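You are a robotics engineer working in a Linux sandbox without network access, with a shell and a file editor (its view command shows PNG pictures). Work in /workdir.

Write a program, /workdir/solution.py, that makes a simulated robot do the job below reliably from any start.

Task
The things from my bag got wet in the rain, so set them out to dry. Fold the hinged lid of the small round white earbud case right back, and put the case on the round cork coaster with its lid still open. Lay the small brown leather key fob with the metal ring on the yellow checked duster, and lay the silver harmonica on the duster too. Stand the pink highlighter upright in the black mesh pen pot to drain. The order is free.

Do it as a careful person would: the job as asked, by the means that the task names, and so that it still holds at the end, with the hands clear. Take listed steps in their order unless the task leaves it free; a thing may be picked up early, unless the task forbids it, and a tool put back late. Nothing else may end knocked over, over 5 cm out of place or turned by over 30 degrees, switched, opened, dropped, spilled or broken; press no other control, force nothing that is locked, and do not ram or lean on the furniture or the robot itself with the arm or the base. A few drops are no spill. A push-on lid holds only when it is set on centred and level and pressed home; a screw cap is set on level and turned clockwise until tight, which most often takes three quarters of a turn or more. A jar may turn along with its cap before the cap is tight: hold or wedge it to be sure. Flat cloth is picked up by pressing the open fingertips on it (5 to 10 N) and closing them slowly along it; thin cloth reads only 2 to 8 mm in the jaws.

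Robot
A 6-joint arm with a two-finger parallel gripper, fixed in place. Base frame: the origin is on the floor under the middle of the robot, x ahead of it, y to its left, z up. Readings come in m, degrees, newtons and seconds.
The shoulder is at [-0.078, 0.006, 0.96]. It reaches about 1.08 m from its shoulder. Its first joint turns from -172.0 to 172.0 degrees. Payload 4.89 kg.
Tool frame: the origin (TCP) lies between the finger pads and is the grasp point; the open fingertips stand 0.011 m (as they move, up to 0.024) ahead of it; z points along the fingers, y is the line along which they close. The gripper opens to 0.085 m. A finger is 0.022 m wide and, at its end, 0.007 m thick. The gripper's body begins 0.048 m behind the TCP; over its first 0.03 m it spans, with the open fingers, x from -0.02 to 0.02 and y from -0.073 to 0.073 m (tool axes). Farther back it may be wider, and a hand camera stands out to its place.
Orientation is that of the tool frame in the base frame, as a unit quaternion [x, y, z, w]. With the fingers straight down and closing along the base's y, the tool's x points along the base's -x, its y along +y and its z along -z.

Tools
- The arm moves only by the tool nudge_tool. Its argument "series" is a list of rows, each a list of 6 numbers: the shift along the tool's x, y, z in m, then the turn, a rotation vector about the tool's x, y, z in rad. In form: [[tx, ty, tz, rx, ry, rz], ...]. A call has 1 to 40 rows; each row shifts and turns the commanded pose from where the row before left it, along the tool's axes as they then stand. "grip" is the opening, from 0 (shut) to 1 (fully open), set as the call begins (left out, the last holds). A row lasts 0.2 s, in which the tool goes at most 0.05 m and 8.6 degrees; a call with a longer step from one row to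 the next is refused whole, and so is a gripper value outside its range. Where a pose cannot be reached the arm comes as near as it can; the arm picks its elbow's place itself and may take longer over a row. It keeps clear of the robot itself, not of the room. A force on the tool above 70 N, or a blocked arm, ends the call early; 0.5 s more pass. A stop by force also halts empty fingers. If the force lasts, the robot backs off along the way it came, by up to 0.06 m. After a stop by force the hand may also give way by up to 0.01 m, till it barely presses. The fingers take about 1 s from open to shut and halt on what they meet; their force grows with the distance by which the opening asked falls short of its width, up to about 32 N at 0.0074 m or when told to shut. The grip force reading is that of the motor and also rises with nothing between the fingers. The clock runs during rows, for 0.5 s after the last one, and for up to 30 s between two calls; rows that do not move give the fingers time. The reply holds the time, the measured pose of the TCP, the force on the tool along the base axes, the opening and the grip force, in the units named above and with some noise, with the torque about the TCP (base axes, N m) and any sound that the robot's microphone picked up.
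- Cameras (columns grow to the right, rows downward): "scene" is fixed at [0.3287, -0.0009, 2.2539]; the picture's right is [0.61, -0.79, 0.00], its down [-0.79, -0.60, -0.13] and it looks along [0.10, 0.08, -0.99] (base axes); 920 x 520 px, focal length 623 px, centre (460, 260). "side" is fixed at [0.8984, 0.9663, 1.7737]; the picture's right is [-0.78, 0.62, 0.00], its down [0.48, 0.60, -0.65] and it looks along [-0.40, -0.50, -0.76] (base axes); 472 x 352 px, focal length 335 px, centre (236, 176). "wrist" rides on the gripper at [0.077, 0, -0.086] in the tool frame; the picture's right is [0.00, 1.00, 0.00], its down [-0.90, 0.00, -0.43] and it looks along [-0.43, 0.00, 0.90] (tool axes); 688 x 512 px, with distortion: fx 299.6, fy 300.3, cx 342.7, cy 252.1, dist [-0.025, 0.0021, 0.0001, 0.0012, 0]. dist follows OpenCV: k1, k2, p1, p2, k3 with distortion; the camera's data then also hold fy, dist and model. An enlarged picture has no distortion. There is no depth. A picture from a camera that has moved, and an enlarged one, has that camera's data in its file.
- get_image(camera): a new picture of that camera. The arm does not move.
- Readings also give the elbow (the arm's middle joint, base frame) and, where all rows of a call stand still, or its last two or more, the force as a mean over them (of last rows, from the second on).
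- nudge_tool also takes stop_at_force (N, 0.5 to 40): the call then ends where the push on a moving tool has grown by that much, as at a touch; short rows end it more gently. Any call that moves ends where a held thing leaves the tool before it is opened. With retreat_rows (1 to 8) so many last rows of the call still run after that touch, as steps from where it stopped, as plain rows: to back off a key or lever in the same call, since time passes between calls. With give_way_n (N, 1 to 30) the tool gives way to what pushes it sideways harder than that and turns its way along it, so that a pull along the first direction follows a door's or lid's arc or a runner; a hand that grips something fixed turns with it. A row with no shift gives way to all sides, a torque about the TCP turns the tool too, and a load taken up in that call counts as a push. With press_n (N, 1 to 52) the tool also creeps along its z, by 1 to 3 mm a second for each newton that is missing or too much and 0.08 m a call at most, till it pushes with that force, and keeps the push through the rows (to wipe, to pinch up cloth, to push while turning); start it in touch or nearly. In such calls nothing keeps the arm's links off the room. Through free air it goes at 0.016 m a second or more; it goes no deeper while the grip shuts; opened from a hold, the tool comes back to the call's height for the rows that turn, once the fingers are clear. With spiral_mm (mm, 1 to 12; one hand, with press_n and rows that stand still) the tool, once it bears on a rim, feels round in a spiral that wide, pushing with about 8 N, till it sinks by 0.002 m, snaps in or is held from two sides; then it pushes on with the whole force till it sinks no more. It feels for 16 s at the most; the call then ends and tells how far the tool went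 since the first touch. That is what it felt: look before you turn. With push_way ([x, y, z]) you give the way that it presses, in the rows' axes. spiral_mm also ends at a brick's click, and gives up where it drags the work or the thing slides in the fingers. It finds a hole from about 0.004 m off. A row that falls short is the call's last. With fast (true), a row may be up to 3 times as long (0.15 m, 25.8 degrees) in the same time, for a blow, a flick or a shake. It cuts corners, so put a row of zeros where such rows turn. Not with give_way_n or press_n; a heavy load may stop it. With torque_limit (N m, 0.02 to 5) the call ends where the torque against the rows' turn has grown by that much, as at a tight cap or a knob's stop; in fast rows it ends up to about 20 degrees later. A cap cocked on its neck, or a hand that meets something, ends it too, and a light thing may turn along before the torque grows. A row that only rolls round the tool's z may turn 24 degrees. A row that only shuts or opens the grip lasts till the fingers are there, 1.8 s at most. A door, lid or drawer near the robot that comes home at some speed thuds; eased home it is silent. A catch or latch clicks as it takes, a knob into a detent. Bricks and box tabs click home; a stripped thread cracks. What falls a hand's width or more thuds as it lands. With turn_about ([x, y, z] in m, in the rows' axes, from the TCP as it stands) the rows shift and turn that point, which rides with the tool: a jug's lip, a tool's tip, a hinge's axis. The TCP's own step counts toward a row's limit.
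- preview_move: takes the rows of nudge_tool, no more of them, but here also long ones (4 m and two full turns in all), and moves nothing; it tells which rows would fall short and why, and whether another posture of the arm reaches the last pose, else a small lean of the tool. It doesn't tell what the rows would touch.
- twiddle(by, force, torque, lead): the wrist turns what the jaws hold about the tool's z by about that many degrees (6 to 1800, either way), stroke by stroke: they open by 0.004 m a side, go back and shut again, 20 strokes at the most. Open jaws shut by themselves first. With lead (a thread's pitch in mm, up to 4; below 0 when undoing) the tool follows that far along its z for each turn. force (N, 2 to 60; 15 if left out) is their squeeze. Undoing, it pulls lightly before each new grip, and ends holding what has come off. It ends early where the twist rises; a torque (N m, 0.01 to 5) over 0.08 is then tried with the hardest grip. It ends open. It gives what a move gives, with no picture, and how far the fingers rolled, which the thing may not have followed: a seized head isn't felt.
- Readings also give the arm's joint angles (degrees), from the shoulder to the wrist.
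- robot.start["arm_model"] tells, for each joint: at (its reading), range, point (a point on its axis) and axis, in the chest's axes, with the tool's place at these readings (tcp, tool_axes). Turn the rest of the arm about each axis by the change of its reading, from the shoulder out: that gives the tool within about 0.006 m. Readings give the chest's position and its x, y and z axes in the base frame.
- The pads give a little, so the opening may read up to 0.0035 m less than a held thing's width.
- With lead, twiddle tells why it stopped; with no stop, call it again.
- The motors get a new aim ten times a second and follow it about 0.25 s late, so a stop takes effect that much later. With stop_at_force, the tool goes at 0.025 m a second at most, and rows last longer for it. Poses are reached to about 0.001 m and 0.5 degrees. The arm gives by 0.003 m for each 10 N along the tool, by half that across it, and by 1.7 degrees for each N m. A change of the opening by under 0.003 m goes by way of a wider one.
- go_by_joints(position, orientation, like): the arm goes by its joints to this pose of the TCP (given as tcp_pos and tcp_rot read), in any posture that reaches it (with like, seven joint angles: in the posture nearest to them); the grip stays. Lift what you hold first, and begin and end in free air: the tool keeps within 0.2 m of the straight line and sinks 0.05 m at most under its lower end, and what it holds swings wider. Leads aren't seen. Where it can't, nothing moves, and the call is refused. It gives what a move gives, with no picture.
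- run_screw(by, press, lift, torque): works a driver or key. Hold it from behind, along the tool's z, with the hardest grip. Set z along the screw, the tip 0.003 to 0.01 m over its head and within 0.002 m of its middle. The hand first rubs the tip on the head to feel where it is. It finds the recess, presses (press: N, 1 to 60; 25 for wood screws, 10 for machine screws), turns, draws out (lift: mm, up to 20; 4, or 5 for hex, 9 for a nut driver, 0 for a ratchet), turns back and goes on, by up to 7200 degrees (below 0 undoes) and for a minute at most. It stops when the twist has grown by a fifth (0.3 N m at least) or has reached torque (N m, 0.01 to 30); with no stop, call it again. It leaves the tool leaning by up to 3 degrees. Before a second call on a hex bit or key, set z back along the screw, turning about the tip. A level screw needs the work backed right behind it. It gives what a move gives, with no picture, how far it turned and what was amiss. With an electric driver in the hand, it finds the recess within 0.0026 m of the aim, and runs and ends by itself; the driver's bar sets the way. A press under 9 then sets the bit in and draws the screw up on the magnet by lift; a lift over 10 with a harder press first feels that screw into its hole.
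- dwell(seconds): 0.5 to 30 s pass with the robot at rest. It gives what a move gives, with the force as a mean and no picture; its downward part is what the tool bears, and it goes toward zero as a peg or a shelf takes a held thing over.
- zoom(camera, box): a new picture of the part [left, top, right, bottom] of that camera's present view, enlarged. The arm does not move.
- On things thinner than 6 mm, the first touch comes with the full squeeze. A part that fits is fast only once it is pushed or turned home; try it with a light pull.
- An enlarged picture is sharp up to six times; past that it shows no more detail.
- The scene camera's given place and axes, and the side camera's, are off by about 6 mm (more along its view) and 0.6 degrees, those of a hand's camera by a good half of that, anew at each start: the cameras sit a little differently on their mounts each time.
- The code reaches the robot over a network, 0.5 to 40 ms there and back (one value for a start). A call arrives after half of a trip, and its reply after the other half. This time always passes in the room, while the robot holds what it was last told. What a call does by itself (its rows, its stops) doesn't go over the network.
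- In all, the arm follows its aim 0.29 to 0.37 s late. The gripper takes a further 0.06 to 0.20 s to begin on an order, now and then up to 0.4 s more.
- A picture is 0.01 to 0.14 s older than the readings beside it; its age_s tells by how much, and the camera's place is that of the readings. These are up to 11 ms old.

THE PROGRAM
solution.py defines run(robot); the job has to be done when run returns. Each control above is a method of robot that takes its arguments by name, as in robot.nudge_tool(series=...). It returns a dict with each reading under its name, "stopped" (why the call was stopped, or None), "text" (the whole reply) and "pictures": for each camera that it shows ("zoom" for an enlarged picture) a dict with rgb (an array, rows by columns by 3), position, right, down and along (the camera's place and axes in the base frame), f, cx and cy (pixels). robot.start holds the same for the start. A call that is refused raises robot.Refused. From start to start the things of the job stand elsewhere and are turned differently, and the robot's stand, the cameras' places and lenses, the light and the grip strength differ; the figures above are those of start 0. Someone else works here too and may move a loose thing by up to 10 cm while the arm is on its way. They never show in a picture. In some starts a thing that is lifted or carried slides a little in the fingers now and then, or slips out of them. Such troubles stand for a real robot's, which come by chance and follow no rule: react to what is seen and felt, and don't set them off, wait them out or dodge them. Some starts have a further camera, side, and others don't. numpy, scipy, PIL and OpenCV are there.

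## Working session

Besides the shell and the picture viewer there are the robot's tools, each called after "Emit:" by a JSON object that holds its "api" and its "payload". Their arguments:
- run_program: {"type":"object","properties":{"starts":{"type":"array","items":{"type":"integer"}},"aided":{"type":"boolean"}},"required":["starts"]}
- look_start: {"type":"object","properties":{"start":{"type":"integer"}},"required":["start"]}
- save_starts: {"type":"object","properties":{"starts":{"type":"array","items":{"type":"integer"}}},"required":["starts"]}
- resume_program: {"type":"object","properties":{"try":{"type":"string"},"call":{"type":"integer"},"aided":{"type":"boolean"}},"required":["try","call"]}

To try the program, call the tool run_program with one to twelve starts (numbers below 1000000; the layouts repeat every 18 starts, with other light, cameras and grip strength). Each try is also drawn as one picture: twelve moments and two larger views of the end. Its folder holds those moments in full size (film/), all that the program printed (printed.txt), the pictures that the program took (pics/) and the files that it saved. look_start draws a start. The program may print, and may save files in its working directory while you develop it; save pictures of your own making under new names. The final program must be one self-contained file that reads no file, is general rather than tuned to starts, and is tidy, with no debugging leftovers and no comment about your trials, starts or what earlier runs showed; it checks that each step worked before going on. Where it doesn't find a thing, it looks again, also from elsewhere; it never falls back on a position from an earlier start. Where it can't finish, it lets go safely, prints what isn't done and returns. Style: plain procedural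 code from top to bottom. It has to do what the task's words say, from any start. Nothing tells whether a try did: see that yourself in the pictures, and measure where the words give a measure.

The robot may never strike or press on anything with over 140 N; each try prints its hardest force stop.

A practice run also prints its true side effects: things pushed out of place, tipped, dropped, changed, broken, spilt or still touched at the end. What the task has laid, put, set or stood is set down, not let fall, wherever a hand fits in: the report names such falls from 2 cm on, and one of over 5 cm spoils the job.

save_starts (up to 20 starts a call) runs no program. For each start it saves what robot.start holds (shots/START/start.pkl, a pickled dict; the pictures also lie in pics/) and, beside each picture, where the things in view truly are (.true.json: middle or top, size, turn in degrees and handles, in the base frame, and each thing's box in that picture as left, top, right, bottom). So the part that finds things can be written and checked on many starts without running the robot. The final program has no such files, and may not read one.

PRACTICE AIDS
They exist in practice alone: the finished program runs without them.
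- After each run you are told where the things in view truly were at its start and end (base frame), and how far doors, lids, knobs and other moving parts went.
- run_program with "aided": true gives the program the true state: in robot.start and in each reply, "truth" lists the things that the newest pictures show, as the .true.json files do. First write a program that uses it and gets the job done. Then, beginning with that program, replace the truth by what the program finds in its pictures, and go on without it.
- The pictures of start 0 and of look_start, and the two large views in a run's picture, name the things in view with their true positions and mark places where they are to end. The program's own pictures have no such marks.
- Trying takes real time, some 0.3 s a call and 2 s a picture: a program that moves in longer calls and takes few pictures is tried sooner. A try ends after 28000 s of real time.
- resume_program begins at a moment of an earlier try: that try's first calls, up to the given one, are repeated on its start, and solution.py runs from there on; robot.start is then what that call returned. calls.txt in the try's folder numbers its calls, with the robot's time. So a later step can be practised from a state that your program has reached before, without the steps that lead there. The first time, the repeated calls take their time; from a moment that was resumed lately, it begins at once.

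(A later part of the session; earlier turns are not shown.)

View /tmp/s.png

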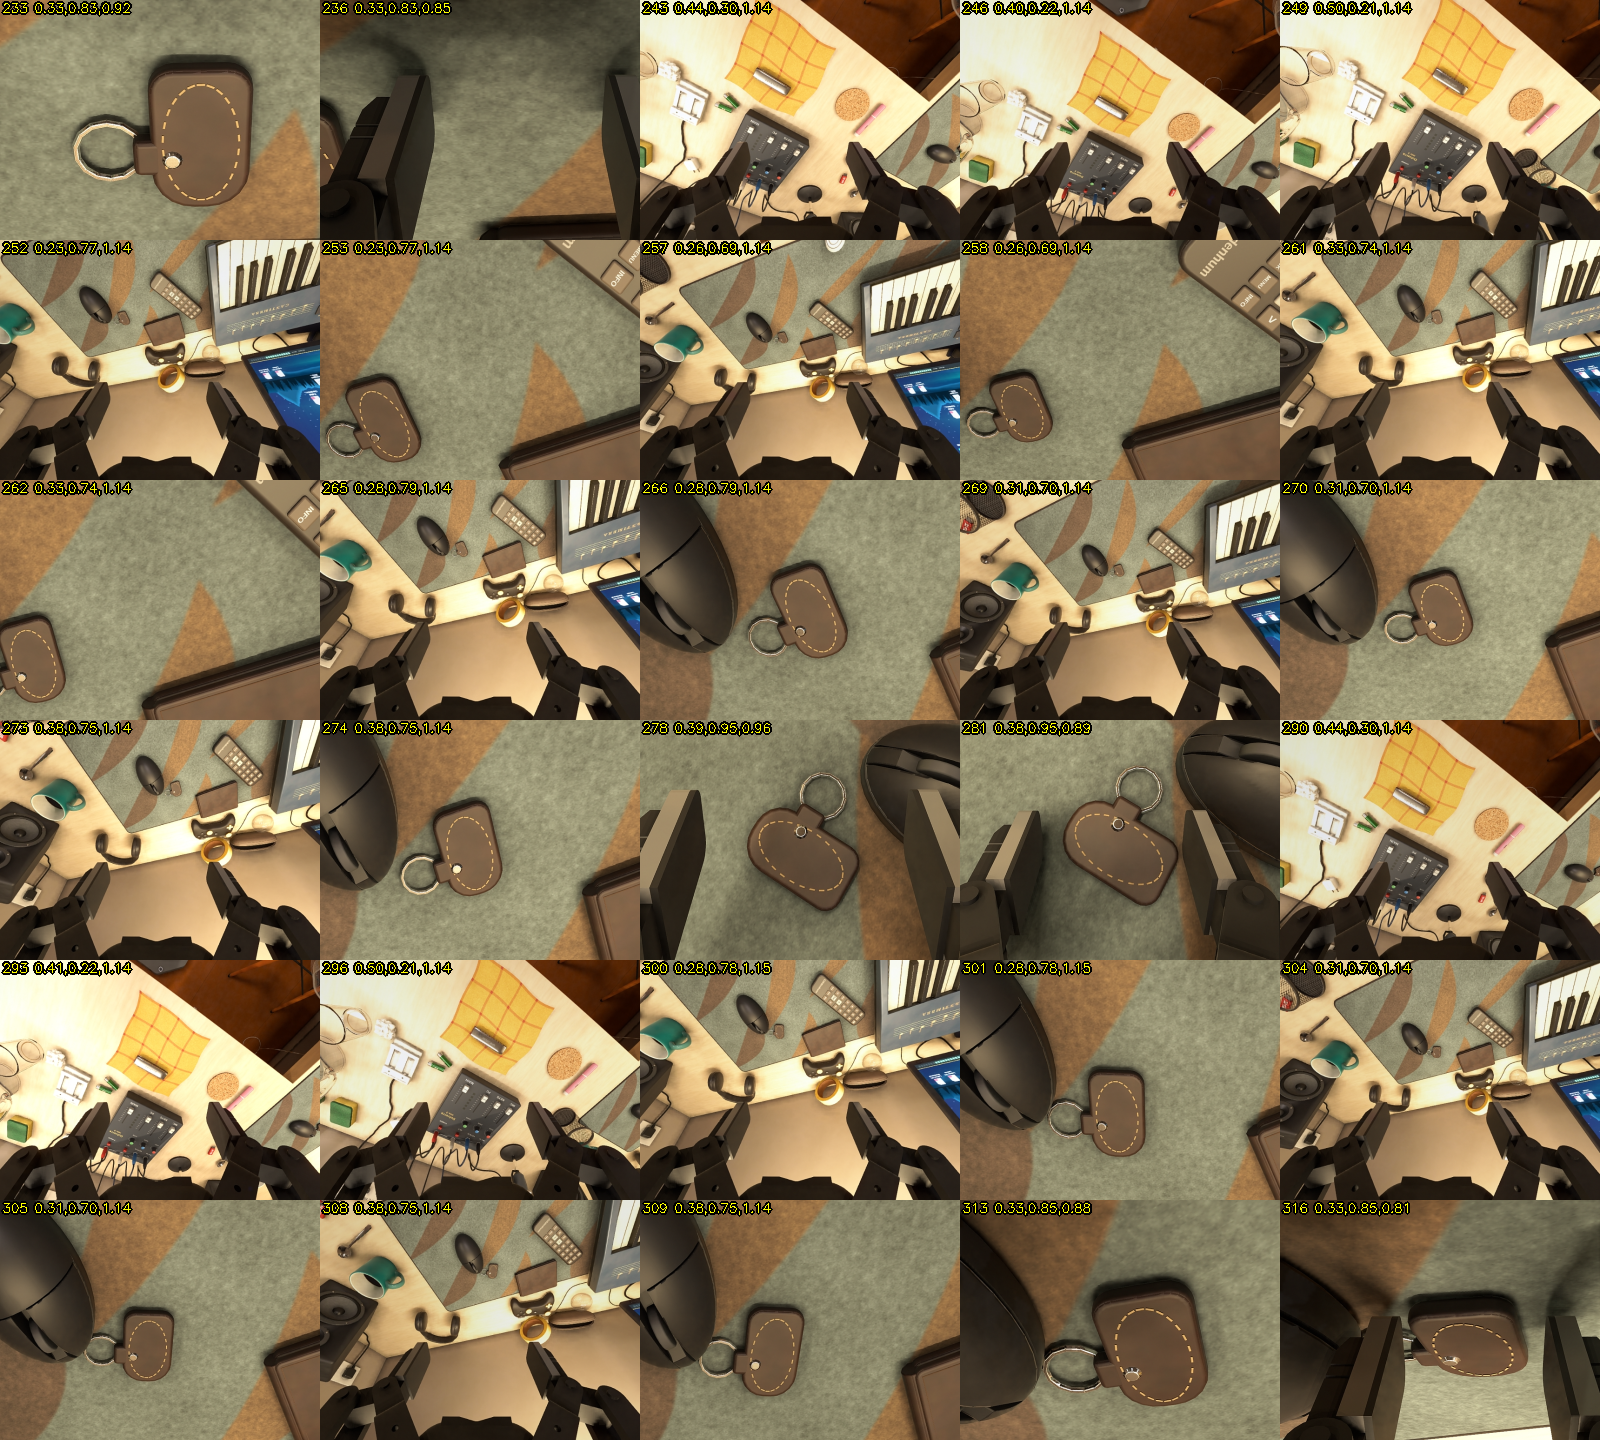

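```bash
cd /workdir/dev; wc -l p[0-9]_*.py; cat build.sh; cat p0_*.py p1_*.py
```

```text
   79 p0_head.py
  152 p1_shapes.py
  115 p2_pics.py
  123 p3_fit.py
  195 p4_map.py
  176 p5_move.py
  279 p6_look.py
  546 p7_jobs.py
   67 p9_dev.py
 1732 total
#!/bin/bash
# build.sh [final]
cd /workdir/dev
if [ "$1" = final ]; then cat p[0-8]_*.py | grep -v '#DEV$' > ../solution.py; else cat p[0-9]_*.py > ../solution.py; fi
python3 -m py_compile ../solution.py; rm -rf ../__pycache__; wc -l ../solution.py
"""Set the wet things out to dry.

The hand camera surveys the desk, calibrates itself and builds a height map.
Each thing is found by its colour and outline and measured by fitting an edge
model to enlarged pictures.  Grasps, paths and set-downs are chosen for reach
and clearance.  Every step is checked, and repeated where it did not work.

Lengths are in metres and angles in degrees; a pose is a 4 x 4 matrix.
"""
import contextlib
import functools
import itertools
from types import SimpleNamespace

import cv2
import numpy as np
from scipy import fft, ndimage
from scipy.optimize import least_squares
from scipy.spatial import ConvexHull, cKDTree
from scipy.spatial.transform import Rotation

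CASE, FOB, HARMONICA, PEN = "earbud case", "key fob", "harmonica", "highlighter"
COASTER, DUSTER, POT = "coaster", "duster", "pen pot"
X, Y, Z = np.eye(3)

world = SimpleNamespace()


# ---------------------------------------------------------------- geometry

def shift(offset):
    pose = np.eye(4)
    pose[:3, 3] = offset
    return pose


def turn(axis, angle, about=(0, 0, 0)):
    """The pose that turns by `angle` round `axis` through the point `about`."""
    pose = np.eye(4)
    pose[:3, :3] = cv2.Rodrigues(np.radians(angle) * np.asarray(axis, float))[0]
    pose[:3, 3] = about - pose[:3, :3] @ about
    return pose


def moved(pose, points):
    return points @ pose[:3, :3].T + pose[:3, 3]


def placed_at(pose, point):
    return shift(point - pose[:3, 3]) @ pose


def unit(vectors):
    return vectors / (np.linalg.norm(vectors, axis=-1, keepdims=True) + 1e-12)


def heading(vector):
    return np.degrees(np.arctan2(vector[1], vector[0]))


def lean(vector):
    """The angle between a unit vector and straight up."""
    return np.degrees(np.arccos(np.clip(vector[2], -1, 1)))


def wrapped(angle):
    return (angle + 180) % 360 - 180


def twist(a, b):
    """The rotation vector (rad) from pose a to pose b, in the axes of a."""
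    return Rotation.from_matrix(a[:3, :3].T @ b[:3, :3]).as_rotvec()


def gap(a, b):
    """The distance and the angle between two poses."""
    return np.linalg.norm(a[:3, 3] - b[:3, 3]), np.degrees(np.linalg.norm(twist(a, b)))


# ---------------------------------------------------------------- the shapes of the things

def ring(radius, z, count=36):
    angles = np.linspace(0, 2 * np.pi, count + 1)
    return np.c_[radius * np.cos(angles), radius * np.sin(angles), np.full(count + 1, z)]


def lathe(*profile):
    return np.vstack([ring(radius, z, 24)[:-1] for radius, z in profile])


def corners(x, y, z):
    return np.array(list(itertools.product((-x, x), (-y, y), (-z, z))))


def spaced(line, step):
    """Evenly spaced points of a polyline, each with its direction."""
    run = np.r_[0, np.cumsum(np.linalg.norm(np.diff(line, axis=0), axis=1))]
    at = np.arange(step / 2, run[-1], step)
    index = np.searchsorted(run, at) - 1
    way = unit(line[index + 1] - line[index])
    return np.c_[line[index] + way * (at - run[index])[:, None], way]


def part(solids, lines, pose=np.eye(4)):
    """A rigid part, given in mm: convex solids, and lines that show on them."""
    solids = [moved(pose, solid / 1000) for solid in solids]
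    faces = [np.unique(ConvexHull(solid).equations.round(6), axis=0) for solid in solids]
    marks = [spaced(moved(pose, np.array(line) / 1000), 0.002) for line in lines]
    return SimpleNamespace(solids=solids, faces=faces, marks=np.vstack(marks + [np.zeros((0, 6))]))


def leather():
    """The fob's tag: a slab with two tight and two wide corners."""
    return np.vstack([lathe((radius, -2.5), (radius, 2.5)) + (x, side * (13.3 - radius), 0)
                      for radius, x in ((7, -15.7), (11.5, 11.2)) for side in (-1, 1)])


# The case has its origin under its foot, x to the front, and the lid as a second part.
HINGE = np.array([-0.019, 0, 0.027])
WAIST = np.array([0, 0, 0.021])
HEEL, TOE = -0.009 * X, 0.009 * X
LID_CATCH, LID_AJAR, LID_RAISED, LID_OPEN = 6, 39, 48, 105
SHAPES = {
    CASE: [part([lathe((9, 0), (14, 4.5), (17.3, 10), (19, 16), (19, 27)), corners(1.1, 5.3, 1.1) + HINGE * 1000],
                [ring(19, 27), ring(16, 27), ring(19, 17.6)]),
           part([lathe((19, 27), (18.5, 32), (17.3, 35.8)), lathe((15.2, 35.8), (13.7, 40.5)),
                 lathe((10, 40.5), (8.3, 44.4))],
                [ring(19, 27), ring(17.3, 35.8), ring(15.1, 36.3), ring(13.7, 40.5),
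                 ring(9.9, 41), ring(8.3, 44.4)])],
    FOB: [part([leather()],
               [ring(1, 3) * (19.1, 10.4, 1), ring(8.3, 0) + (4.8, -27.3, 0),
                ring(10.3, 0) + (4.8, -27.3, 0),
                [(-0.7, -13, 2), (-0.7, -19, 2), (10.3, -19, 2), (10.3, -13, 2)]])],
    HARMONICA: [part([np.vstack([corners(51, 12.8, 3.5), corners(45, 12.8, 7.5), corners(44, 9, 10.3)])], [])],
    PEN: [part([lathe((7.75, -61), (7.75, 19)), lathe((8.1, 17), (8.35, 19.7), (8.35, 57), (6.9, 61))],
               [ring(7.8, -52.5), ring(8.1, 17), ring(8.35, 19.7)], turn(Y, 90))],
    COASTER: [part([lathe((50, 0), (50, 6))], [])],
    POT: [part([], [ring(40.4, 96.5), ring(37, 96.5), ring(38.5, 4)])],
}


def parts_of(name, lid):
    """The parts of a thing, each with its pose in the thing's own frame."""
    return list(zip(SHAPES[name], (np.eye(4), turn(-Y, lid, HINGE))))


def body_points(name, lid=0):
    return np.vstack([moved(pose, np.vstack(piece.solids + [piece.marks[:, :3]]))
                      for piece, pose in parts_of(name, lid)])


def middle_of(name, pose):
    return moved(pose, WAIST * (name == CASE))


def visible_edges(name, pose, lid, eye):
    """The edge points that an eye sees, their directions and the number of their part."""
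    pieces = [(piece, pose @ local) for piece, local in parts_of(name, lid)]
    rows = []
    for number, (piece, place) in enumerate(pieces):
        own_eye = moved(np.linalg.inv(place), eye)
        ahead = unit(-own_eye)
        across = unit(np.cross(ahead, (0.53, 0.84, 0.11)))
        axes = np.c_[across, np.cross(ahead, across), ahead]
        edges = [piece.marks]
        for solid in piece.solids:
            seen = (solid - own_eye) @ axes
            outline = cv2.convexHull(np.float32(seen[:, :2] / seen[:, 2:]), returnPoints=False).ravel()
            edges.append(spaced(solid[np.r_[outline, outline[0]]], 0.002))
        edges = np.vstack(edges)
        rows.append(np.c_[moved(place, edges[:, :3]), edges[:, 3:] @ place[:3, :3].T,
                          np.full(len(edges), number)])
    rows = np.vstack(rows)
    for piece, place in pieces:
        back = np.linalg.inv(place)
        for faces in piece.faces:
            near = moved(back, rows[:, :3]) @ faces[:, :3].T + faces[:, 3] + 0.0004
            slope = moved(back, eye) @ faces[:, :3].T + faces[:, 3] - near
            crossing = -near / (slope + 1e-12)
            enters = np.where(slope < 0, crossing, 0).max(1)
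            leaves = np.where(slope >= 0, crossing, 1).min(1)
            rows = rows[enters >= leaves]
    return rows[:, :3], rows[:, 3:6], rows[:, 6]


# ---------------------------------------------------------------- the shape of the hand

FULL_OPENING = 0.085
CAMERA = np.array([0.077, 0, -0.086])
POINTING_DOWN = turn(X, 180)


def fingertip(opening):
    """How far the fingertips stand ahead of the TCP; they swing forward as they close."""
    return np.sqrt(0.0575 ** 2 - (opening / 2 - 0.0055) ** 2) - 0.033


def block(front, back):
    """The corners of a block between two sections, each (x from, x to, y from, y to, z)."""
    return np.array([(x, y, face[4]) for face in (front, back) for x in face[:2] for y in face[2:4]])


def finger_blocks(opening):
    tip, half = fingertip(opening), opening / 2
    sections = [(-0.011, 0.011, half, half + 0.0075, tip),
                (-0.011, 0.011, half, half + 0.0135, tip - 0.009),
                (-0.011, 0.011, half, half + 0.014, tip - 0.034),
                (-0.02, 0.02, half + 0.001, half + 0.031, tip - 0.05),
                (-0.02, 0.02, 0.008, 0.073, -0.072)]
    finger = [block(front, back) for front, back in zip(sections, sections[1:])]
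    return finger + [piece * (1, -1, 1) for piece in finger]


def skin(piece, step):
    """Points on the surface of a block."""
    piece = piece.reshape(2, 2, 2, 3)
    counts = [int(np.abs(np.diff(piece, axis=axis)).max() / step) + 2 for axis in range(3)]
    at = np.array(list(itertools.product(*[np.linspace(0, 1, count) for count in counts])))
    at = at[((at == 0) | (at == 1)).any(1)]
    share = np.stack([1 - at, at], -1)
    return np.einsum("ni,nj,nk,ijkd->nd", share[:, 0], share[:, 1], share[:, 2], piece)


@functools.cache
def hand_points(opening):
    palm = block((-0.038, 0.038, -0.045, 0.045, -0.068), (-0.043, 0.043, -0.045, 0.045, -0.2))
    camera = block((0.04, 0.103, -0.025, 0.025, -0.073), (0.04, 0.113, -0.025, 0.025, -0.125))
    return np.vstack([skin(piece, 0.008) for piece in finger_blocks(opening)]
                     + [skin(palm, 0.014), skin(camera, 0.012)])
```

```bash
cd /workdir/dev; cat p2_*.py p3_*.py
```

```text
# ---------------------------------------------------------------- pictures

def as_view(picture, fixed=False):
    """A picture with its camera; pixel centres lie on whole numbers."""
    lens = np.array([[picture["f"], 0, picture["cx"] - 0.5],
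                     [0, picture.get("fy", picture["f"]), picture["cy"] - 0.5], [0, 0, 1]])
    return SimpleNamespace(
        rgb=np.ascontiguousarray(picture["rgb"], np.uint8), lens=lens, fixed=fixed,
        dist=np.array(picture.get("dist", np.zeros(5)), float), eye=np.array(picture["position"], float),
        axes=np.c_[picture["right"], picture["down"], picture["along"]],
        clear=np.ones(picture["rgb"].shape[:2], np.uint8))


def remount(view, mount):
    """Correct a view for the way the camera really sits on the hand."""
    view.eye = view.eye + view.axes @ mount[:3]
    view.axes = view.axes @ cv2.Rodrigues(mount[3:])[0]


def pixels(view, points):
    seen = (points - view.eye) @ view.axes
    depth = np.maximum(seen[..., 2], 1e-3)
    x, y = np.clip(seen[..., 0] / depth, -3, 3), np.clip(seen[..., 1] / depth, -3, 3)
    k1, k2, p1, p2, k3 = view.dist
    r2 = x * x + y * y
    gain = 1 + r2 * (k1 + r2 * (k2 + r2 * k3))
    x, y = (x * gain + 2 * p1 * x * y + p2 * (r2 + 2 * x * x),
            y * gain + 2 * p2 * x * y + p1 * (r2 + 2 * y * y))
    return np.float32(np.stack([x, y], -1) * view.lens.diagonal()[:2] + view.lens[:2, 2])


def rays(view, spots):
    """The directions, in the camera's axes, in which pixels look."""
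    flat = cv2.undistortPoints(np.float64(spots).reshape(-1, 1, 2), view.lens, view.dist).reshape(-1, 2)
    return unit(np.c_[flat, np.ones(len(flat))])


def sample(view, grid):
    """The colours that a view shows at a grid of points, and where it does show them."""
    spots = pixels(view, grid)
    return (cv2.remap(view.rgb, spots, None, cv2.INTER_LINEAR, borderMode=cv2.BORDER_REPLICATE),
            cv2.remap(view.clear, spots, None, cv2.INTER_NEAREST) > 0)


def level_grid(centre, count, step):
    run = (np.arange(count) - count // 2) * step
    return centre + run[None, :, None] * X + run[:, None, None] * Y


def edge_field(rgb, blur, soft):
    """Edges as complex numbers: strength from 0 to 1, at twice the gradient's angle."""
    smooth = cv2.GaussianBlur(np.log(np.float32(rgb) + 40), (0, 0), blur)
    slope = (cv2.Sobel(smooth, -1, 1, 0) + 1j * cv2.Sobel(smooth, -1, 0, 1)) / 8
    field = (slope ** 2).mean(2)
    size = np.sqrt(np.abs(field))
    return np.complex64(field / ((size + 1e-6) * np.hypot(cv2.dilate(size, np.ones((3, 3))), soft)))


def blurred(field, sigma):
    return cv2.GaussianBlur(field.real, (0, 0), sigma) + 1j * cv2.GaussianBlur(field.imag, (0, 0), sigma)


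def blank_out(view, points):
    """Mark what a convex body hides in a view as not seen."""
    spots = pixels(view, points)
    cv2.fillConvexPoly(view.clear, cv2.convexHull(np.int32(spots)), 0)


def shades(rgb):
    """The logarithms of red over green, of green over blue, and of green."""
    red, green, blue = np.moveaxis(np.log(np.float32(rgb) + 8), -1, 0)
    return np.stack([red - green, green - blue, green], -1)


def wood_shades(views):
    """The shade of the bare desk, against which all colours are judged.

    Bright colours wash out, so there is one for each level of green.
    """
    rgb = np.vstack([view.rgb[::4, ::4].reshape(-1, 3) for view in views])
    light = rgb[rgb[:, 1] >= min(175, np.percentile(rgb[:, 1], 75))]
    bands = np.array([np.median(band, 0) for band in np.array_split(light[light[:, 1].argsort()], 10)])
    tints = [np.interp(np.arange(256), bands[:, 1], tint) for tint in shades(bands).T[:2]]
    return np.float32(np.c_[tints[0], tints[1], np.full(256, np.median(shades(light)[:, 2]))])


def against_wood(rgb, wood):
    return shades(rgb) - wood[rgb[..., 1]]


def looks(level, top, tint, spread, lightness):
    return SimpleNamespace(level=level, top=top, tint=tint, spread=spread, lightness=lightness)


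# The height at which a thing's outline lies, its full height, and its shades less those of the desk.
LOOKS = {
    CASE: looks(0.04, 0.066, (-0.05, -0.16), (0.09, 0.09), (-0.7, 2)),
    FOB: looks(0.005, 0.008, (0.06, -0.05), (0.08, 0.1), (-1.6, -0.2)),
    HARMONICA: looks(0.012, 0.028, (-0.04, -0.12), (0.13, 0.17), (-2, 2)),
    PEN: looks(0.008, 0.017, (0.21, -0.27), (0.14, 0.11), (-1.2, 2)),
    COASTER: looks(0.006, 0.006, (0.14, 0.2), (0.1, 0.13), (-1, 2)),
    POT: looks(0.096, 0.099, (-0.04, -0.13), (0.1, 0.15), (-3, -0.2)),
    DUSTER: looks(0.002, 0.004, (0.09, 0.62), (0.2, 0.28), (-1, 2)),
}


def likeness(name, rgb, wood):
    """How well each pixel has a thing's colour, and not that of the bare desk, from 0 to 1."""
    look, shade = LOOKS[name], against_wood(rgb, wood)
    off = (shade[..., :2] - np.float32(look.tint)) ** 2 @ np.float32(look.spread) ** -2
    off_desk = shade ** 2 @ np.float32([0.06, 0.1, 0.3]) ** -2
    lit = (look.lightness[0] < shade[..., 2]) & (shade[..., 2] < look.lightness[1])
    return lit / (1 + off ** 2) * (1 - 1 / (1 + off_desk ** 2))


# ---------------------------------------------------------------- measuring a thing

# What a fit may change: x, y, z, the turns about them, and the lid.
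ON_DESK, UNTURNED, ANYHOW = (1, 1, 0, 0, 0, 1, 1), (1, 1, 0, 0, 0, 0, 0), (1,) * 7
HELD_FAST, PIVOTED = (1, 1, 1, 0, 0, 1, 0), (1, 1, 1, 0, 1, 1, 0)
# From how far (mm) the pictures' edges pull on a model, round by round.
NARROW = (1, 0.7, 0.5, 0.4)
WIDE = (2, 1.5, *NARROW, 0.4)


@functools.cache
def resting_poses(name, fallen=False):
    """The ways in which a thing may rest on the level z = 0: (poses at all headings, lid's angle, doubt)."""
    if name == CASE and fallen:
        kinds = [(turn(-Y, tilt), lid, 0.03) for tilt, lid in ((50, LID_OPEN), (58, LID_OPEN), (64, 80))]
        kinds += [(turn(-Y, 75) @ turn(Z, side), lid, 0.03) for side in np.arange(22.5, 360, 45) for lid in (8, 30)]
    elif name == CASE:
        kinds = [(np.eye(4), lid, 0) for lid in (10, 30, 55, 80, LID_OPEN)]
    else:
        kinds = [(turn(X, roll), 0, 0.06 * (roll > 0)) for roll in {FOB: (0, 180), HARMONICA: (0, 90)}.get(name, (0,))]
    yaws = {CASE: range(0, 360, 10), FOB: range(0, 360, 6), HARMONICA: range(0, 180, 3),
            PEN: range(0, 360, 3)}.get(name, (0,))
    ways = []
    for attitude, lid, doubt in kinds:
        lowest = moved(attitude, body_points(name, lid))[:, 2].min() * (name != POT)
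        rest = shift(-np.r_[middle_of(name, attitude)[:2], lowest]) @ attitude
        ways.append(([turn(Z, yaw) @ rest for yaw in yaws], lid, doubt))
    return ways


def rarity(ways):
    """Weights for edges, by their flat directions, such that short ends count as much as long sides."""
    doubled = (unit(ways) @ (1, 1j)) ** 2
    weights = 1 / (1.1 + (doubled * np.conj(doubled.mean())).real)
    return weights / weights.sum()


def edge_stencil(name, pose, lid, eye, centre, count, step):
    """The spectrum of a thing's edges as an eye sees them on a level grid round `centre`."""
    points, ways, _ = visible_edges(name, pose, lid, eye)
    both = np.stack([points, points + ways * 1e-4]) - eye
    flat = (eye + both * (centre[2] - eye[2]) / both[..., 2:] - centre)[..., :2] / step
    way = unit(flat[1] - flat[0])
    cell = np.round(flat[0]).astype(int) % count
    stencil = np.zeros((count, count), np.complex64)
    np.add.at(stencil, (cell[:, 1], cell[:, 0]), -(way @ (1, 1j)) ** 2 * rarity(way))
    return np.conj(fft.fft2(stencil))


def rough_fits(name, views, spot, ways, reach):
    """The best few of the resting poses, each moved to where it matches within `reach` of a spot."""
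    count, step = (160, 0.001) if name in (CASE, FOB) else (192, 0.0013)
    centre = spot + Z * LOOKS[name].level
    fine = level_grid(centre - (X + Y) * step / 4, 2 * count, step / 2)
    spectra = []
    for view in views:
        rgb, shown = sample(view, fine)
        field = edge_field(rgb, 1, 0.03) * ndimage.binary_erosion(shown, iterations=3)
        spectra.append(fft.fft2(blurred(field, 2).reshape(count, 2, count, 2).mean((1, 3))))
    offsets = level_grid(np.zeros(3), count, step)
    within = np.linalg.norm(offsets, axis=2) <= reach
    best = []
    for rests, lid, doubt in ways:
        fits = []
        for pose in shift(spot) @ rests:
            match = fft.ifft2(sum(spectrum * edge_stencil(name, pose, lid, view.eye, centre, count, step)
                                  for view, spectrum in zip(views, spectra))).real[within]
            fits.append((match.max(), shift(offsets[within][match.argmax()]) @ pose, lid, doubt))
        for _ in range(2 if name == CASE else 3):
            if fits:
                best.append(max(fits, key=lambda fit: fit[0]))
                fits = [fit for fit in fits if gap(fit[1], best[-1][1])[1] > 25]
    return [fit[1:] for fit in sorted(best, key=lambda fit: -fit[0])[:12]]


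def edge_profiles(view, points, ways, offsets):
    """How strongly a picture shows each edge at offsets across it, and the way across."""
    if not hasattr(view, "edges"):
        field = edge_field(view.rgb, 1, 0.025)
        view.edges = np.dstack([field.real, field.imag])
    across = unit(np.cross(ways, points - view.eye))
    way = unit(pixels(view, points + ways * 1e-3) - pixels(view, points))
    wanted = -(way[:, 0] + 1j * way[:, 1]) ** 2
    spots = pixels(view, points[:, None] + across[:, None] * offsets[:, None])
    field = cv2.remap(view.edges, spots, None, cv2.INTER_LINEAR)
    field = field[..., 0] + 1j * field[..., 1]
    agreement = np.maximum((field * np.conj(wanted)[:, None]).real, 0) / (np.abs(field) + 1e-6)
    shown = cv2.remap(view.clear, spots, None, cv2.INTER_NEAREST).all(1)
    return np.abs(field) * agreement ** 3, across, shown


def refined(name, views, pose, lid, free, widths=WIDE):
    """Pull a thing's edge model on to the pictures' edges, ever more narrowly.

    The fit tells what share of the edges was found (score), and what length (matched).
    """
    arm = 0.03
    for width in np.array(widths) / 1000:
        offsets = np.linspace(-3, 3, 31) * width
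        profiles, levers, lengths = [], [], []
        for view in views:
            points, ways, on_lid = visible_edges(name, pose, lid, view.eye)
            profile, across, shown = edge_profiles(view, points, ways, offsets)
            swing = np.cross(points - moved(pose, HINGE), across) @ -pose[:3, 1] * on_lid
            profiles.append(profile[shown])
            levers.append(np.c_[across, np.cross(points - pose[:3, 3], across) / arm, swing / arm][shown])
            lengths.append(np.linalg.norm(np.cross(ways, unit(points - view.eye)), axis=1)[shown])
        profiles, levers = np.vstack(profiles), np.vstack(levers) * free
        if len(levers) < 25:
            return SimpleNamespace(pose=pose, lid=lid, score=0.0, matched=0.0)
        change = np.zeros(7)
        for _ in range(8):
            pull = profiles ** 3 * np.exp(-0.5 * ((offsets - (levers @ change)[:, None]) / width) ** 2)
            weight = pull.max(1) / (pull.max(1) + 0.03)
            aim = pull @ offsets / (pull.sum(1) + 1e-9)
            change = np.linalg.solve(levers.T * weight @ levers + 0.05 * np.eye(7), levers.T @ (weight * aim))
        pose = shift(change[:3]) @ turn(change[3:6] / arm, np.degrees(1), pose[:3, 3]) @ pose
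        lid = np.clip(lid + np.degrees(change[6] / arm), 0, LID_OPEN + 3)
    found = (profiles * (np.abs(offsets - (levers @ change)[:, None]) < 0.0006)).max(1)
    return SimpleNamespace(pose=pose, lid=lid, score=found @ rarity(levers[:, :2]),
                           matched=found @ np.concatenate(lengths))
```

```bash
cd /workdir/dev; cat p4_*.py p5_*.py
```

```text
# ---------------------------------------------------------------- spotting a thing

def mosaic(views, grid, measure):
    """A measure of the pictures on a grid, as a mean over the views that show each point."""
    total, seen = 0, 0.3
    for view in views:
        rgb, shown = sample(view, grid)
        total, seen = total + measure(rgb) * shown, seen + shown
    return total / seen


def likely_spots(name, views):
    """The places at which the views show a thing's colour and outline, the likeliest first."""
    count, step = 800, 0.0016
    wood = wood_shades(views) if views[0].fixed else world.wood
    middle = np.mean([view.eye + view.axes[:, 2] * 0.2 for view in views], 0)
    foot = np.r_[middle[:2], world.desk + 0.002]
    grid, level = level_grid(foot, count, step), Z * LOOKS[name].level
    # The pot's colour is that of its floor, which shows through the mesh.
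    colour = mosaic(views, grid + level * (name != POT), lambda rgb: likeness(name, rgb, wood))
    radius = {DUSTER: 0.05, COASTER: 0.02, POT: 0.015}.get(name, 0.006)
    score = cv2.GaussianBlur(colour, (0, 0), radius / step)
    if name != DUSTER:
        edges = mosaic(views, grid + level, lambda rgb: edge_field(rgb, 0.6, 0.04))
        spectrum = fft.fft2(blurred(np.complex64(edges), 0.7))
        match = 0
        for rests, lid, _ in resting_poses(name):
            for pose in shift(foot) @ rests[::3 if name == CASE else 2]:
                stencil = edge_stencil(name, pose, lid, foot + Z, foot + level, count, step)
                match = np.maximum(match, fft.ifft2(spectrum * stencil).real)
        score *= match * (1.05 - cv2.GaussianBlur(colour, (0, 0), (0.03 + radius) / step))
    standing = ndimage.median_filter(world.heights, 5)[cells(grid)]
    if name not in (COASTER, DUSTER, POT):
        score /= 1 + (np.maximum(standing - LOOKS[name].top, 0) / 0.012) ** 2
    score *= in_work_area(grid)
    spots = []
    while len(spots) < 4 and score.max() > (0.4 if name == DUSTER else 0.04):
        spots.append(grid[np.unravel_index(score.argmax(), score.shape)].copy())
        log("spot", name, spots[-1], score.max())  #DEV
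        score[np.linalg.norm(grid - spots[-1], axis=2) < 0.04 + 2 * radius] = 0
    return spots


# ---------------------------------------------------------------- calibration and the height map

CELL, CELLS, MAP_CORNER = 0.004, 650, -1.3


def camera_mount(views):
    """The hand camera's offset and turn on its mount: those that make matched features' rays meet."""
    sift = cv2.SIFT_create(1200, contrastThreshold=0.02, enable_precise_upscale=True)
    features = []
    for view in views:
        grey = cv2.cvtColor(view.rgb, cv2.COLOR_RGB2GRAY)
        keys, codes = sift.detectAndCompute(grey, cv2.erode(view.clear, np.ones((25, 25))))
        features.append((rays(view, [key.pt for key in keys]), codes))
    pairs, sights = [], []
    for i, j in itertools.combinations(range(len(views)), 2):
        if np.linalg.norm(views[i].eye - views[j].eye) < 0.45:
            for best, second in cv2.BFMatcher().knnMatch(features[i][1], features[j][1], k=2):
                if best.distance < 0.7 * second.distance:
                    pairs.append((i, j))
                    sights.append((features[i][0][best.queryIdx], features[j][0][best.trainIdx]))
    pairs, sights = np.array(pairs), np.array(sights)
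    axes, eyes = np.array([view.axes for view in views]), np.array([view.eye for view in views])
    usual = np.repeat([0.004, 0.006], 3)

    def misses(mount):
        between = np.diff((eyes + axes @ mount[:3])[pairs], axis=1)
        ways = np.einsum("nkij,nkj->nki", (axes @ cv2.Rodrigues(mount[3:])[0])[pairs], sights)
        skew = (between[:, 0] * np.cross(ways[:, 0], ways[:, 1])).sum(1)
        return np.r_[300 * skew / np.linalg.norm(np.cross(between, ways), axis=(1, 2)), mount / usual / 4]

    mount = np.zeros(6)
    for scale in (2, 0.25):
        mount = least_squares(misses, mount, loss="cauchy", f_scale=scale, x_scale=usual).x
    log("mount", mount * 1000, len(pairs), np.median(abs(misses(mount))))  #DEV
    return mount


def stereo_pair(a, b):
    """What two views from the same height both show: its points, and their heights as the first sees them."""
    base = np.linalg.norm((b.eye - a.eye)[:2])
    along = (b.eye - a.eye) * (1, 1, 0) / base
    height = a.eye[2] - world.desk
    step, span, half = height / 245, 128, 240
    middle = (a.eye + b.eye) / 2 + (a.axes[:, 2] - 0.3 * a.axes[:, 1]) * height
    grid = (np.r_[middle[:2], world.desk] + np.arange(-half - span, half)[None, :, None] * step * along
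            + np.arange(-half, half)[:, None, None] * step * np.cross(Z, along))
    (left, in_left), (right, in_right) = sample(a, grid), sample(b, grid)
    in_left, in_right = [ndimage.binary_erosion(shown, iterations=5) for shown in (in_left, in_right)]
    left, right = np.log(np.float32(left) + 25), np.log(np.float32(right) + 25)
    right += np.median((left - right)[in_left & in_right], 0)
    left, right = [np.uint8(np.clip((picture - 3.2) * 100, 0, 255)) for picture in (left, right)]
    matcher = cv2.StereoSGBM_create(-12, span, 5, P1=400, P2=2400, disp12MaxDiff=1, preFilterCap=31,
                                    uniquenessRatio=12, speckleWindowSize=50, speckleRange=1,
                                    mode=cv2.STEREO_SGBM_MODE_HH)
    parallax = matcher.compute(left, right) / 16
    row, column = np.nonzero((parallax > -11) & in_left)
    parallax = parallax[row, column]
    twin = np.clip(np.round(column - parallax).astype(int), 0, grid.shape[1] - 1)
    alike = in_right[row, twin] & (np.abs(np.int16(left[row, column]) - right[row, twin]).max(1) < 25)
    row, column, apart = row[alike], column[alike], parallax[alike, None] * step
    points = grid[row, column] + (a.eye - grid[row, column]) * apart / (base + apart)
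    levels = np.full(left.shape[:2], np.nan, np.float32)
    levels[row, column] = points[:, 2]
    return SimpleNamespace(points=points[(row + column) % 2 == 0], levels=levels, eye=a.eye,
                           corner=grid[0, 0].copy(), axes=np.c_[np.cross(Z, along), along] / step)


def stereo_pairs(views):
    return [stereo_pair(a, b) for a, b in zip(views, views[1:])]


def surface_points(pairs):
    """The points that several stereo pairs agree on, and that few others look right through."""
    points = np.vstack([pair.points for pair in pairs])
    agree, deny = 0, 0
    for pair in pairs:
        sight = points - pair.eye
        on_desk = pair.eye - pair.corner + sight * ((pair.corner - pair.eye)[2] / sight[:, 2:])
        cell = np.clip(np.round(on_desk @ pair.axes).astype(int), 0, np.array(pair.levels.shape) - 1)
        above = points[:, 2] - pair.levels[cell[:, 0], cell[:, 1]]
        agree, deny = agree + (np.abs(above) < 0.004), deny + (above > 0.02)
    return points[(agree >= 2) & (deny < agree - 1)]


def cells(points):
    index = np.clip(np.round((points[..., :2] - MAP_CORNER) / CELL).astype(int), 0, CELLS - 1)
    return index[..., 1], index[..., 0]


def add_to_map(points):
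    np.maximum.at(world.heights, cells(points), points[:, 2] - world.desk)
    world.solid[cells(points[points[:, 2] > world.desk - 0.004])] = True


def footprint(points, margin):
    """The cells under a convex body and within a margin of it."""
    covered = np.zeros((CELLS, CELLS), np.uint8)
    cv2.fillConvexPoly(covered, cv2.convexHull(np.int32(np.c_[cells(points)[::-1]])), 1)
    return widened(covered, margin) > 0


def widened(heights, margin):
    size = 2 * round(margin / CELL) + 1
    return cv2.dilate(heights, cv2.getStructuringElement(cv2.MORPH_ELLIPSE, (size, size)))


def thing_points(name):
    thing = world.things[name]
    return thing.outline if name == DUSTER else moved(thing.pose, body_points(name, thing.lid))


def clear_known_things():
    """Take the things of the job out of the height map: their models stand for them."""
    for name in world.things.keys() - {DUSTER}:
        under = footprint(thing_points(name), 0.012) & (world.heights < LOOKS[name].top + 0.016)
        world.heights[under | footprint(thing_points(name), 0.02 if name == POT else 0.004)] = 0


def obstacles(*ignored):
    """The heights above the desk of all that stands on it, but for the named things."""
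    patches, _ = ndimage.label(world.heights > 0.011, np.ones((3, 3)))
    heights = world.heights * (patches > 0) * (np.bincount(patches.ravel())[patches] > 7)
    # What is taller than a mug may go on, and spread out, above what the camera saw of it.
    tall = cv2.blur(np.float32(heights > 0.125), (5, 5)) > 0.2
    heights = np.maximum(heights, widened(np.float32(tall), 0.028) * 0.24)
    for name in world.things.keys() - {DUSTER, *ignored}:
        points = thing_points(name)
        heights = np.maximum(heights, footprint(points, 0) * (points[:, 2].max() - world.desk))
    return np.float32(heights)


def surroundings(*ignored):
    """The obstacles, made ready for asking how far something stays from them."""
    heights = obstacles(*ignored)
    lowest = cv2.erode(heights, np.ones((3, 3)))
    points = [np.zeros((1, 3))]
    for depth in np.arange(0, heights.max(), CELL):
        row, column = np.nonzero((heights > 0) & (heights - depth >= lowest))
        points.append(np.c_[column * CELL + MAP_CORNER, row * CELL + MAP_CORNER,
                            world.desk + heights[row, column] - depth])
    return SimpleNamespace(tops=world.desk + heights, tree=cKDTree(np.vstack(points)),
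                           near=world.desk + widened(heights, 0.016),
                           far=world.desk + widened(heights, ARM_RADIUS))


def clearance(room, points):
    """The least distance of points from the obstacles, up to 0.03; negative inside one."""
    tops = room.tops[cells(points)]
    depth = np.where(tops > world.desk + 0.001, tops - points[:, 2], -1).max()
    return -depth if depth > 0 else min(0.03, room.tree.query(points, distance_upper_bound=0.03)[0].min())


# ---------------------------------------------------------------- the arm

ARM_RADIUS = 0.06
JOINT_LIMITS = np.array([(-160, -35, -9, 7, -30, 12, -173), (160, 105, 9, 145, 240, 168, 173)])
JOINT_MARGINS = np.array([(5, 26, 0, 12, 5, 8, 6), (-5, -4, 0, -12, -5, -8, -6)])


def in_work_area(points):
    """Whether points lie in the part of the desk that the arm can work on."""
    offset = np.moveaxis(points - world.base, -1, 0)
    return (np.abs(np.hypot(offset[0], offset[1]) - 0.72) < 0.38) & (np.abs(heading(offset) - 50) < 45)


def arm_pose(joints):
    """The tool's pose at these joint angles, and each joint's axis and place."""
    model, pose = world.arm, shift(world.chest)
    axes, places = [], []
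    for axis, point, angle in zip(model["axis"], np.array(model["point"]), joints - model["at"]):
        axes.append(pose[:3, :3] @ axis)
        places.append(moved(pose, point))
        pose = pose @ turn(axis, angle, point)
    tool = shift(model["tcp"])
    tool[:3, :3] = np.transpose(model["tool_axes"])
    return pose @ tool, np.array(axes), np.array(places)


def joints_for(pose, spare=1.0, seed=None):
    """The joint angles, elbow up, for a pose; None if they are not `spare` within their limits."""
    bearing = heading(pose[:3, 3] - world.base) - 8
    joints = np.array([bearing, 30, 0, 85, 115, 90, wrapped(bearing + 180 - heading(pose[:3, 0]))]
                      if seed is None else seed, float)
    for _ in range(30):
        reached, axes, places = arm_pose(joints)
        error = np.r_[(pose - reached)[:3, 3], 0.3 * reached[:3, :3] @ twist(reached, pose)]
        if np.linalg.norm(error) < 5e-4:
            joints[6] = wrapped(joints[6]) if seed is None else joints[6]
            low, high = JOINT_LIMITS + spare * JOINT_MARGINS
            return joints if ((low < joints) & (joints < high)).all() else None
        slopes = np.c_[np.cross(axes, reached[:3, 3] - places), 0.3 * axes].T
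        change = np.degrees(slopes.T @ np.linalg.solve(slopes @ slopes.T + 1e-4 * np.eye(6), error))
        joints += change * min(1, 20 / np.abs(change).max())
    return None


def arm_clearance(room, joints):
    """How far the forearm and the wrist stay above what is under them."""
    pose, _, places = arm_pose(joints)
    chain = np.vstack([places[3:6], moved(pose, -0.242 * Z)])
    points = np.vstack([np.linspace(a, b, 5) for a, b in zip(chain, chain[1:])])
    return (points[:, 2] - room.far[cells(points)]).min() - ARM_RADIUS


def take_readings(reply):
    world.tcp = shift(reply["tcp_pos"])
    world.tcp[:3, :3] = Rotation.from_quat(reply["tcp_rot"]).as_matrix()
    world.joints = np.array(reply["joint angles"])
    world.width = reply["width"]


def between(a, b, share, turn_share=None):
    rotation = turn(twist(a, b), np.degrees(share if turn_share is None else turn_share))
    return shift((b - a)[:3, 3] * share) @ a @ rotation


def rows_through(poses):
    return [np.r_[a[:3, :3].T @ (b - a)[:3, 3], twist(a, b)].tolist() for a, b in zip(poses, poses[1:])]


def follow(robot, path, step=0.04, pause=0, **options):
    """Move the tool through the poses of a path; tell whether it got to the end."""
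    poses = [world.aim]
    for goal in path:
        start = poses[-1]
        distance, angle = gap(start, goal)
        count = int(max(distance / step, angle / 8)) + 1
        poses += [between(start, goal, (k + 1) / count) for k in range(count)]
    poses += poses[-1:] * pause
    for first in range(1, len(poses), 40):
        leg = [world.aim] + poses[first:first + 40]
        reply = robot.nudge_tool(series=rows_through(leg), **options)
        take_readings(reply)
        distance, angle = gap(leg[-1], world.tcp)
        if reply["stopped"] or distance > 0.008 or angle > 3 or "out of reach" in reply["text"]:
            # Rows are relative to the commanded pose, so find out where that was left.
            passed = [between(a, b, share) for a, b in zip(leg, leg[1:]) for share in np.linspace(0, 1, 21)]
            nearest = min(passed, key=lambda pose: np.dot(gap(pose, world.tcp), (1000, 1)))
            on_path = np.dot(gap(nearest, world.tcp), (1000, 1)) < 4
            log("short", reply["stopped"], on_path, distance, angle, reply["wrist_force"], [l for l in reply["text"].split("\n") if "reach" in l or "sound" in l or "heard" in l])  #DEV
            world.aim, world.steady = (nearest, world.steady) if on_path else (world.tcp, 1)
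            return False
        world.aim = leg[-1]
        if gap(leg[0], leg[-1])[0] > 0.02:
            world.steady += 1
            world.aim = between(world.aim, world.tcp, 0.3, 1 / world.steady)
    return True


def set_opening(robot, opening, pause=2):
    take_readings(robot.nudge_tool(series=[[0.0] * 6] * pause, grip=float(min(1, opening / FULL_OPENING))))


def lower_to(robot, pose, force=4):
    """Feel the way to a pose; tell whether something was touched before it."""
    return not follow(robot, [pose], step=0.004, stop_at_force=force)


def press_down(robot, force, drag=np.zeros(3)):
    """Bear straight down with a force for a moment, drawing the tool along by `drag` meanwhile."""
    rows = rows_through([world.aim, shift(drag / 8) @ world.aim]) * 8
    take_readings(robot.nudge_tool(series=rows, press_n=force, push_way=(-world.aim[2, :3]).tolist()))
    world.aim = shift(drag + Z * (world.tcp[2, 3] - 0.0003 * force - world.aim[2, 3])) @ world.aim


def routes(room, goal):
    """Paths to a pose that clear the obstacles, the best first.

    A load is taken round things rather than over them, and stays over the desk.
    """
    end = joints_for(goal, 0)
    if end is None:
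        return []
    points = hand_points(round(world.width + 0.002, 2))
    load = np.zeros(3)
    if world.held:
        load = world.held.pose[:3, 3]
        points = np.vstack([points, moved(world.held.pose, load_points(world.held))])
    count = int(np.clip(max(gap(world.aim, goal)[0] / 0.02, np.abs(end - world.joints).max() / 7), 4, 36))
    shares = np.linspace(0, 1, count)
    plain = [arm_pose(world.joints + (end - world.joints) * share)[0] for share in shares]
    plain[0], plain[-1] = world.aim, goal
    aside = unit(np.cross(Z, (goal - world.aim)[:3, 3] + 1e-6 * X))
    bends = itertools.product(np.linspace(-0.16, 0.16, 9), np.linspace(-0.08, 0.08, 5)) if world.held else [(0, 0)]
    desk = ndimage.binary_erosion(ndimage.binary_closing(world.solid, iterations=3), iterations=9)
    found = []
    for (bow, wave), inward in itertools.product(bends, (0, 0.05, -0.05, 0.12)):
        path = np.array(plain)
        path[:, :3, 3] += np.outer(bow * np.sin(np.pi * shares) + wave * np.sin(2 * np.pi * shares), aside)
        path[:, :3, 3] -= unit((path[:, :3, 3] - world.base) * (1, 1, 0)) * inward * np.sin(np.pi * shares)[:, None]
        swept = points @ path[:, :3, :3].transpose(0, 2, 1) + path[:, None, :3, 3]
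        floor = np.maximum(room.near[cells(swept)] + 0.02, swept[[0, -1], :, 2].min())
        needed = path[:, 2, 3] + (floor - swept[..., 2]).max(1)
        needed = ndimage.maximum_filter1d(needed, 3)
        if not world.held:
            needed = np.maximum(needed, path[:, 2, 3])
        path[:, 2, 3] = np.minimum(np.maximum.accumulate(needed), np.maximum.accumulate(needed[::-1])[::-1])
        track = path[:, :3, :3] @ load + path[:, :3, 3]
        risk = 1
        if world.held:
            risk = (1 + 25 * (track[:, 2] - world.desk) + 12 * ~desk[cells(track)]
                    + 6 * (room.near[cells(track)] > world.desk + 0.012))[1:]
        found.append(((np.linalg.norm(np.diff(track, axis=0), axis=1) * risk).sum(), list(path) + [goal]))
    return [path for _, path in sorted(found, key=lambda route: route[0])]


def can_follow(room, path):
    joints = world.joints
    for pose in path:
        joints = joints_for(pose, 0, joints)
        if joints is None or arm_clearance(room, joints) < 0.004:
            return False
    return True


def travel(robot, goal, **options):
    """Bring the tool to a pose in free air."""
    room = surroundings()
    for path in itertools.islice((path for path in routes(room, goal) if can_follow(room, path)), 8):
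        preview = robot.preview_move(series=rows_through([world.aim] + path))
        if "short by" not in preview["text"]:
            if not follow(robot, path, 0.03 if world.held else 0.045, pause=2, **options):
                raise RuntimeError("the arm was stopped on its way")
            return
        log("preview", preview["text"])  #DEV
    raise RuntimeError("there is no clear way for the arm")
```

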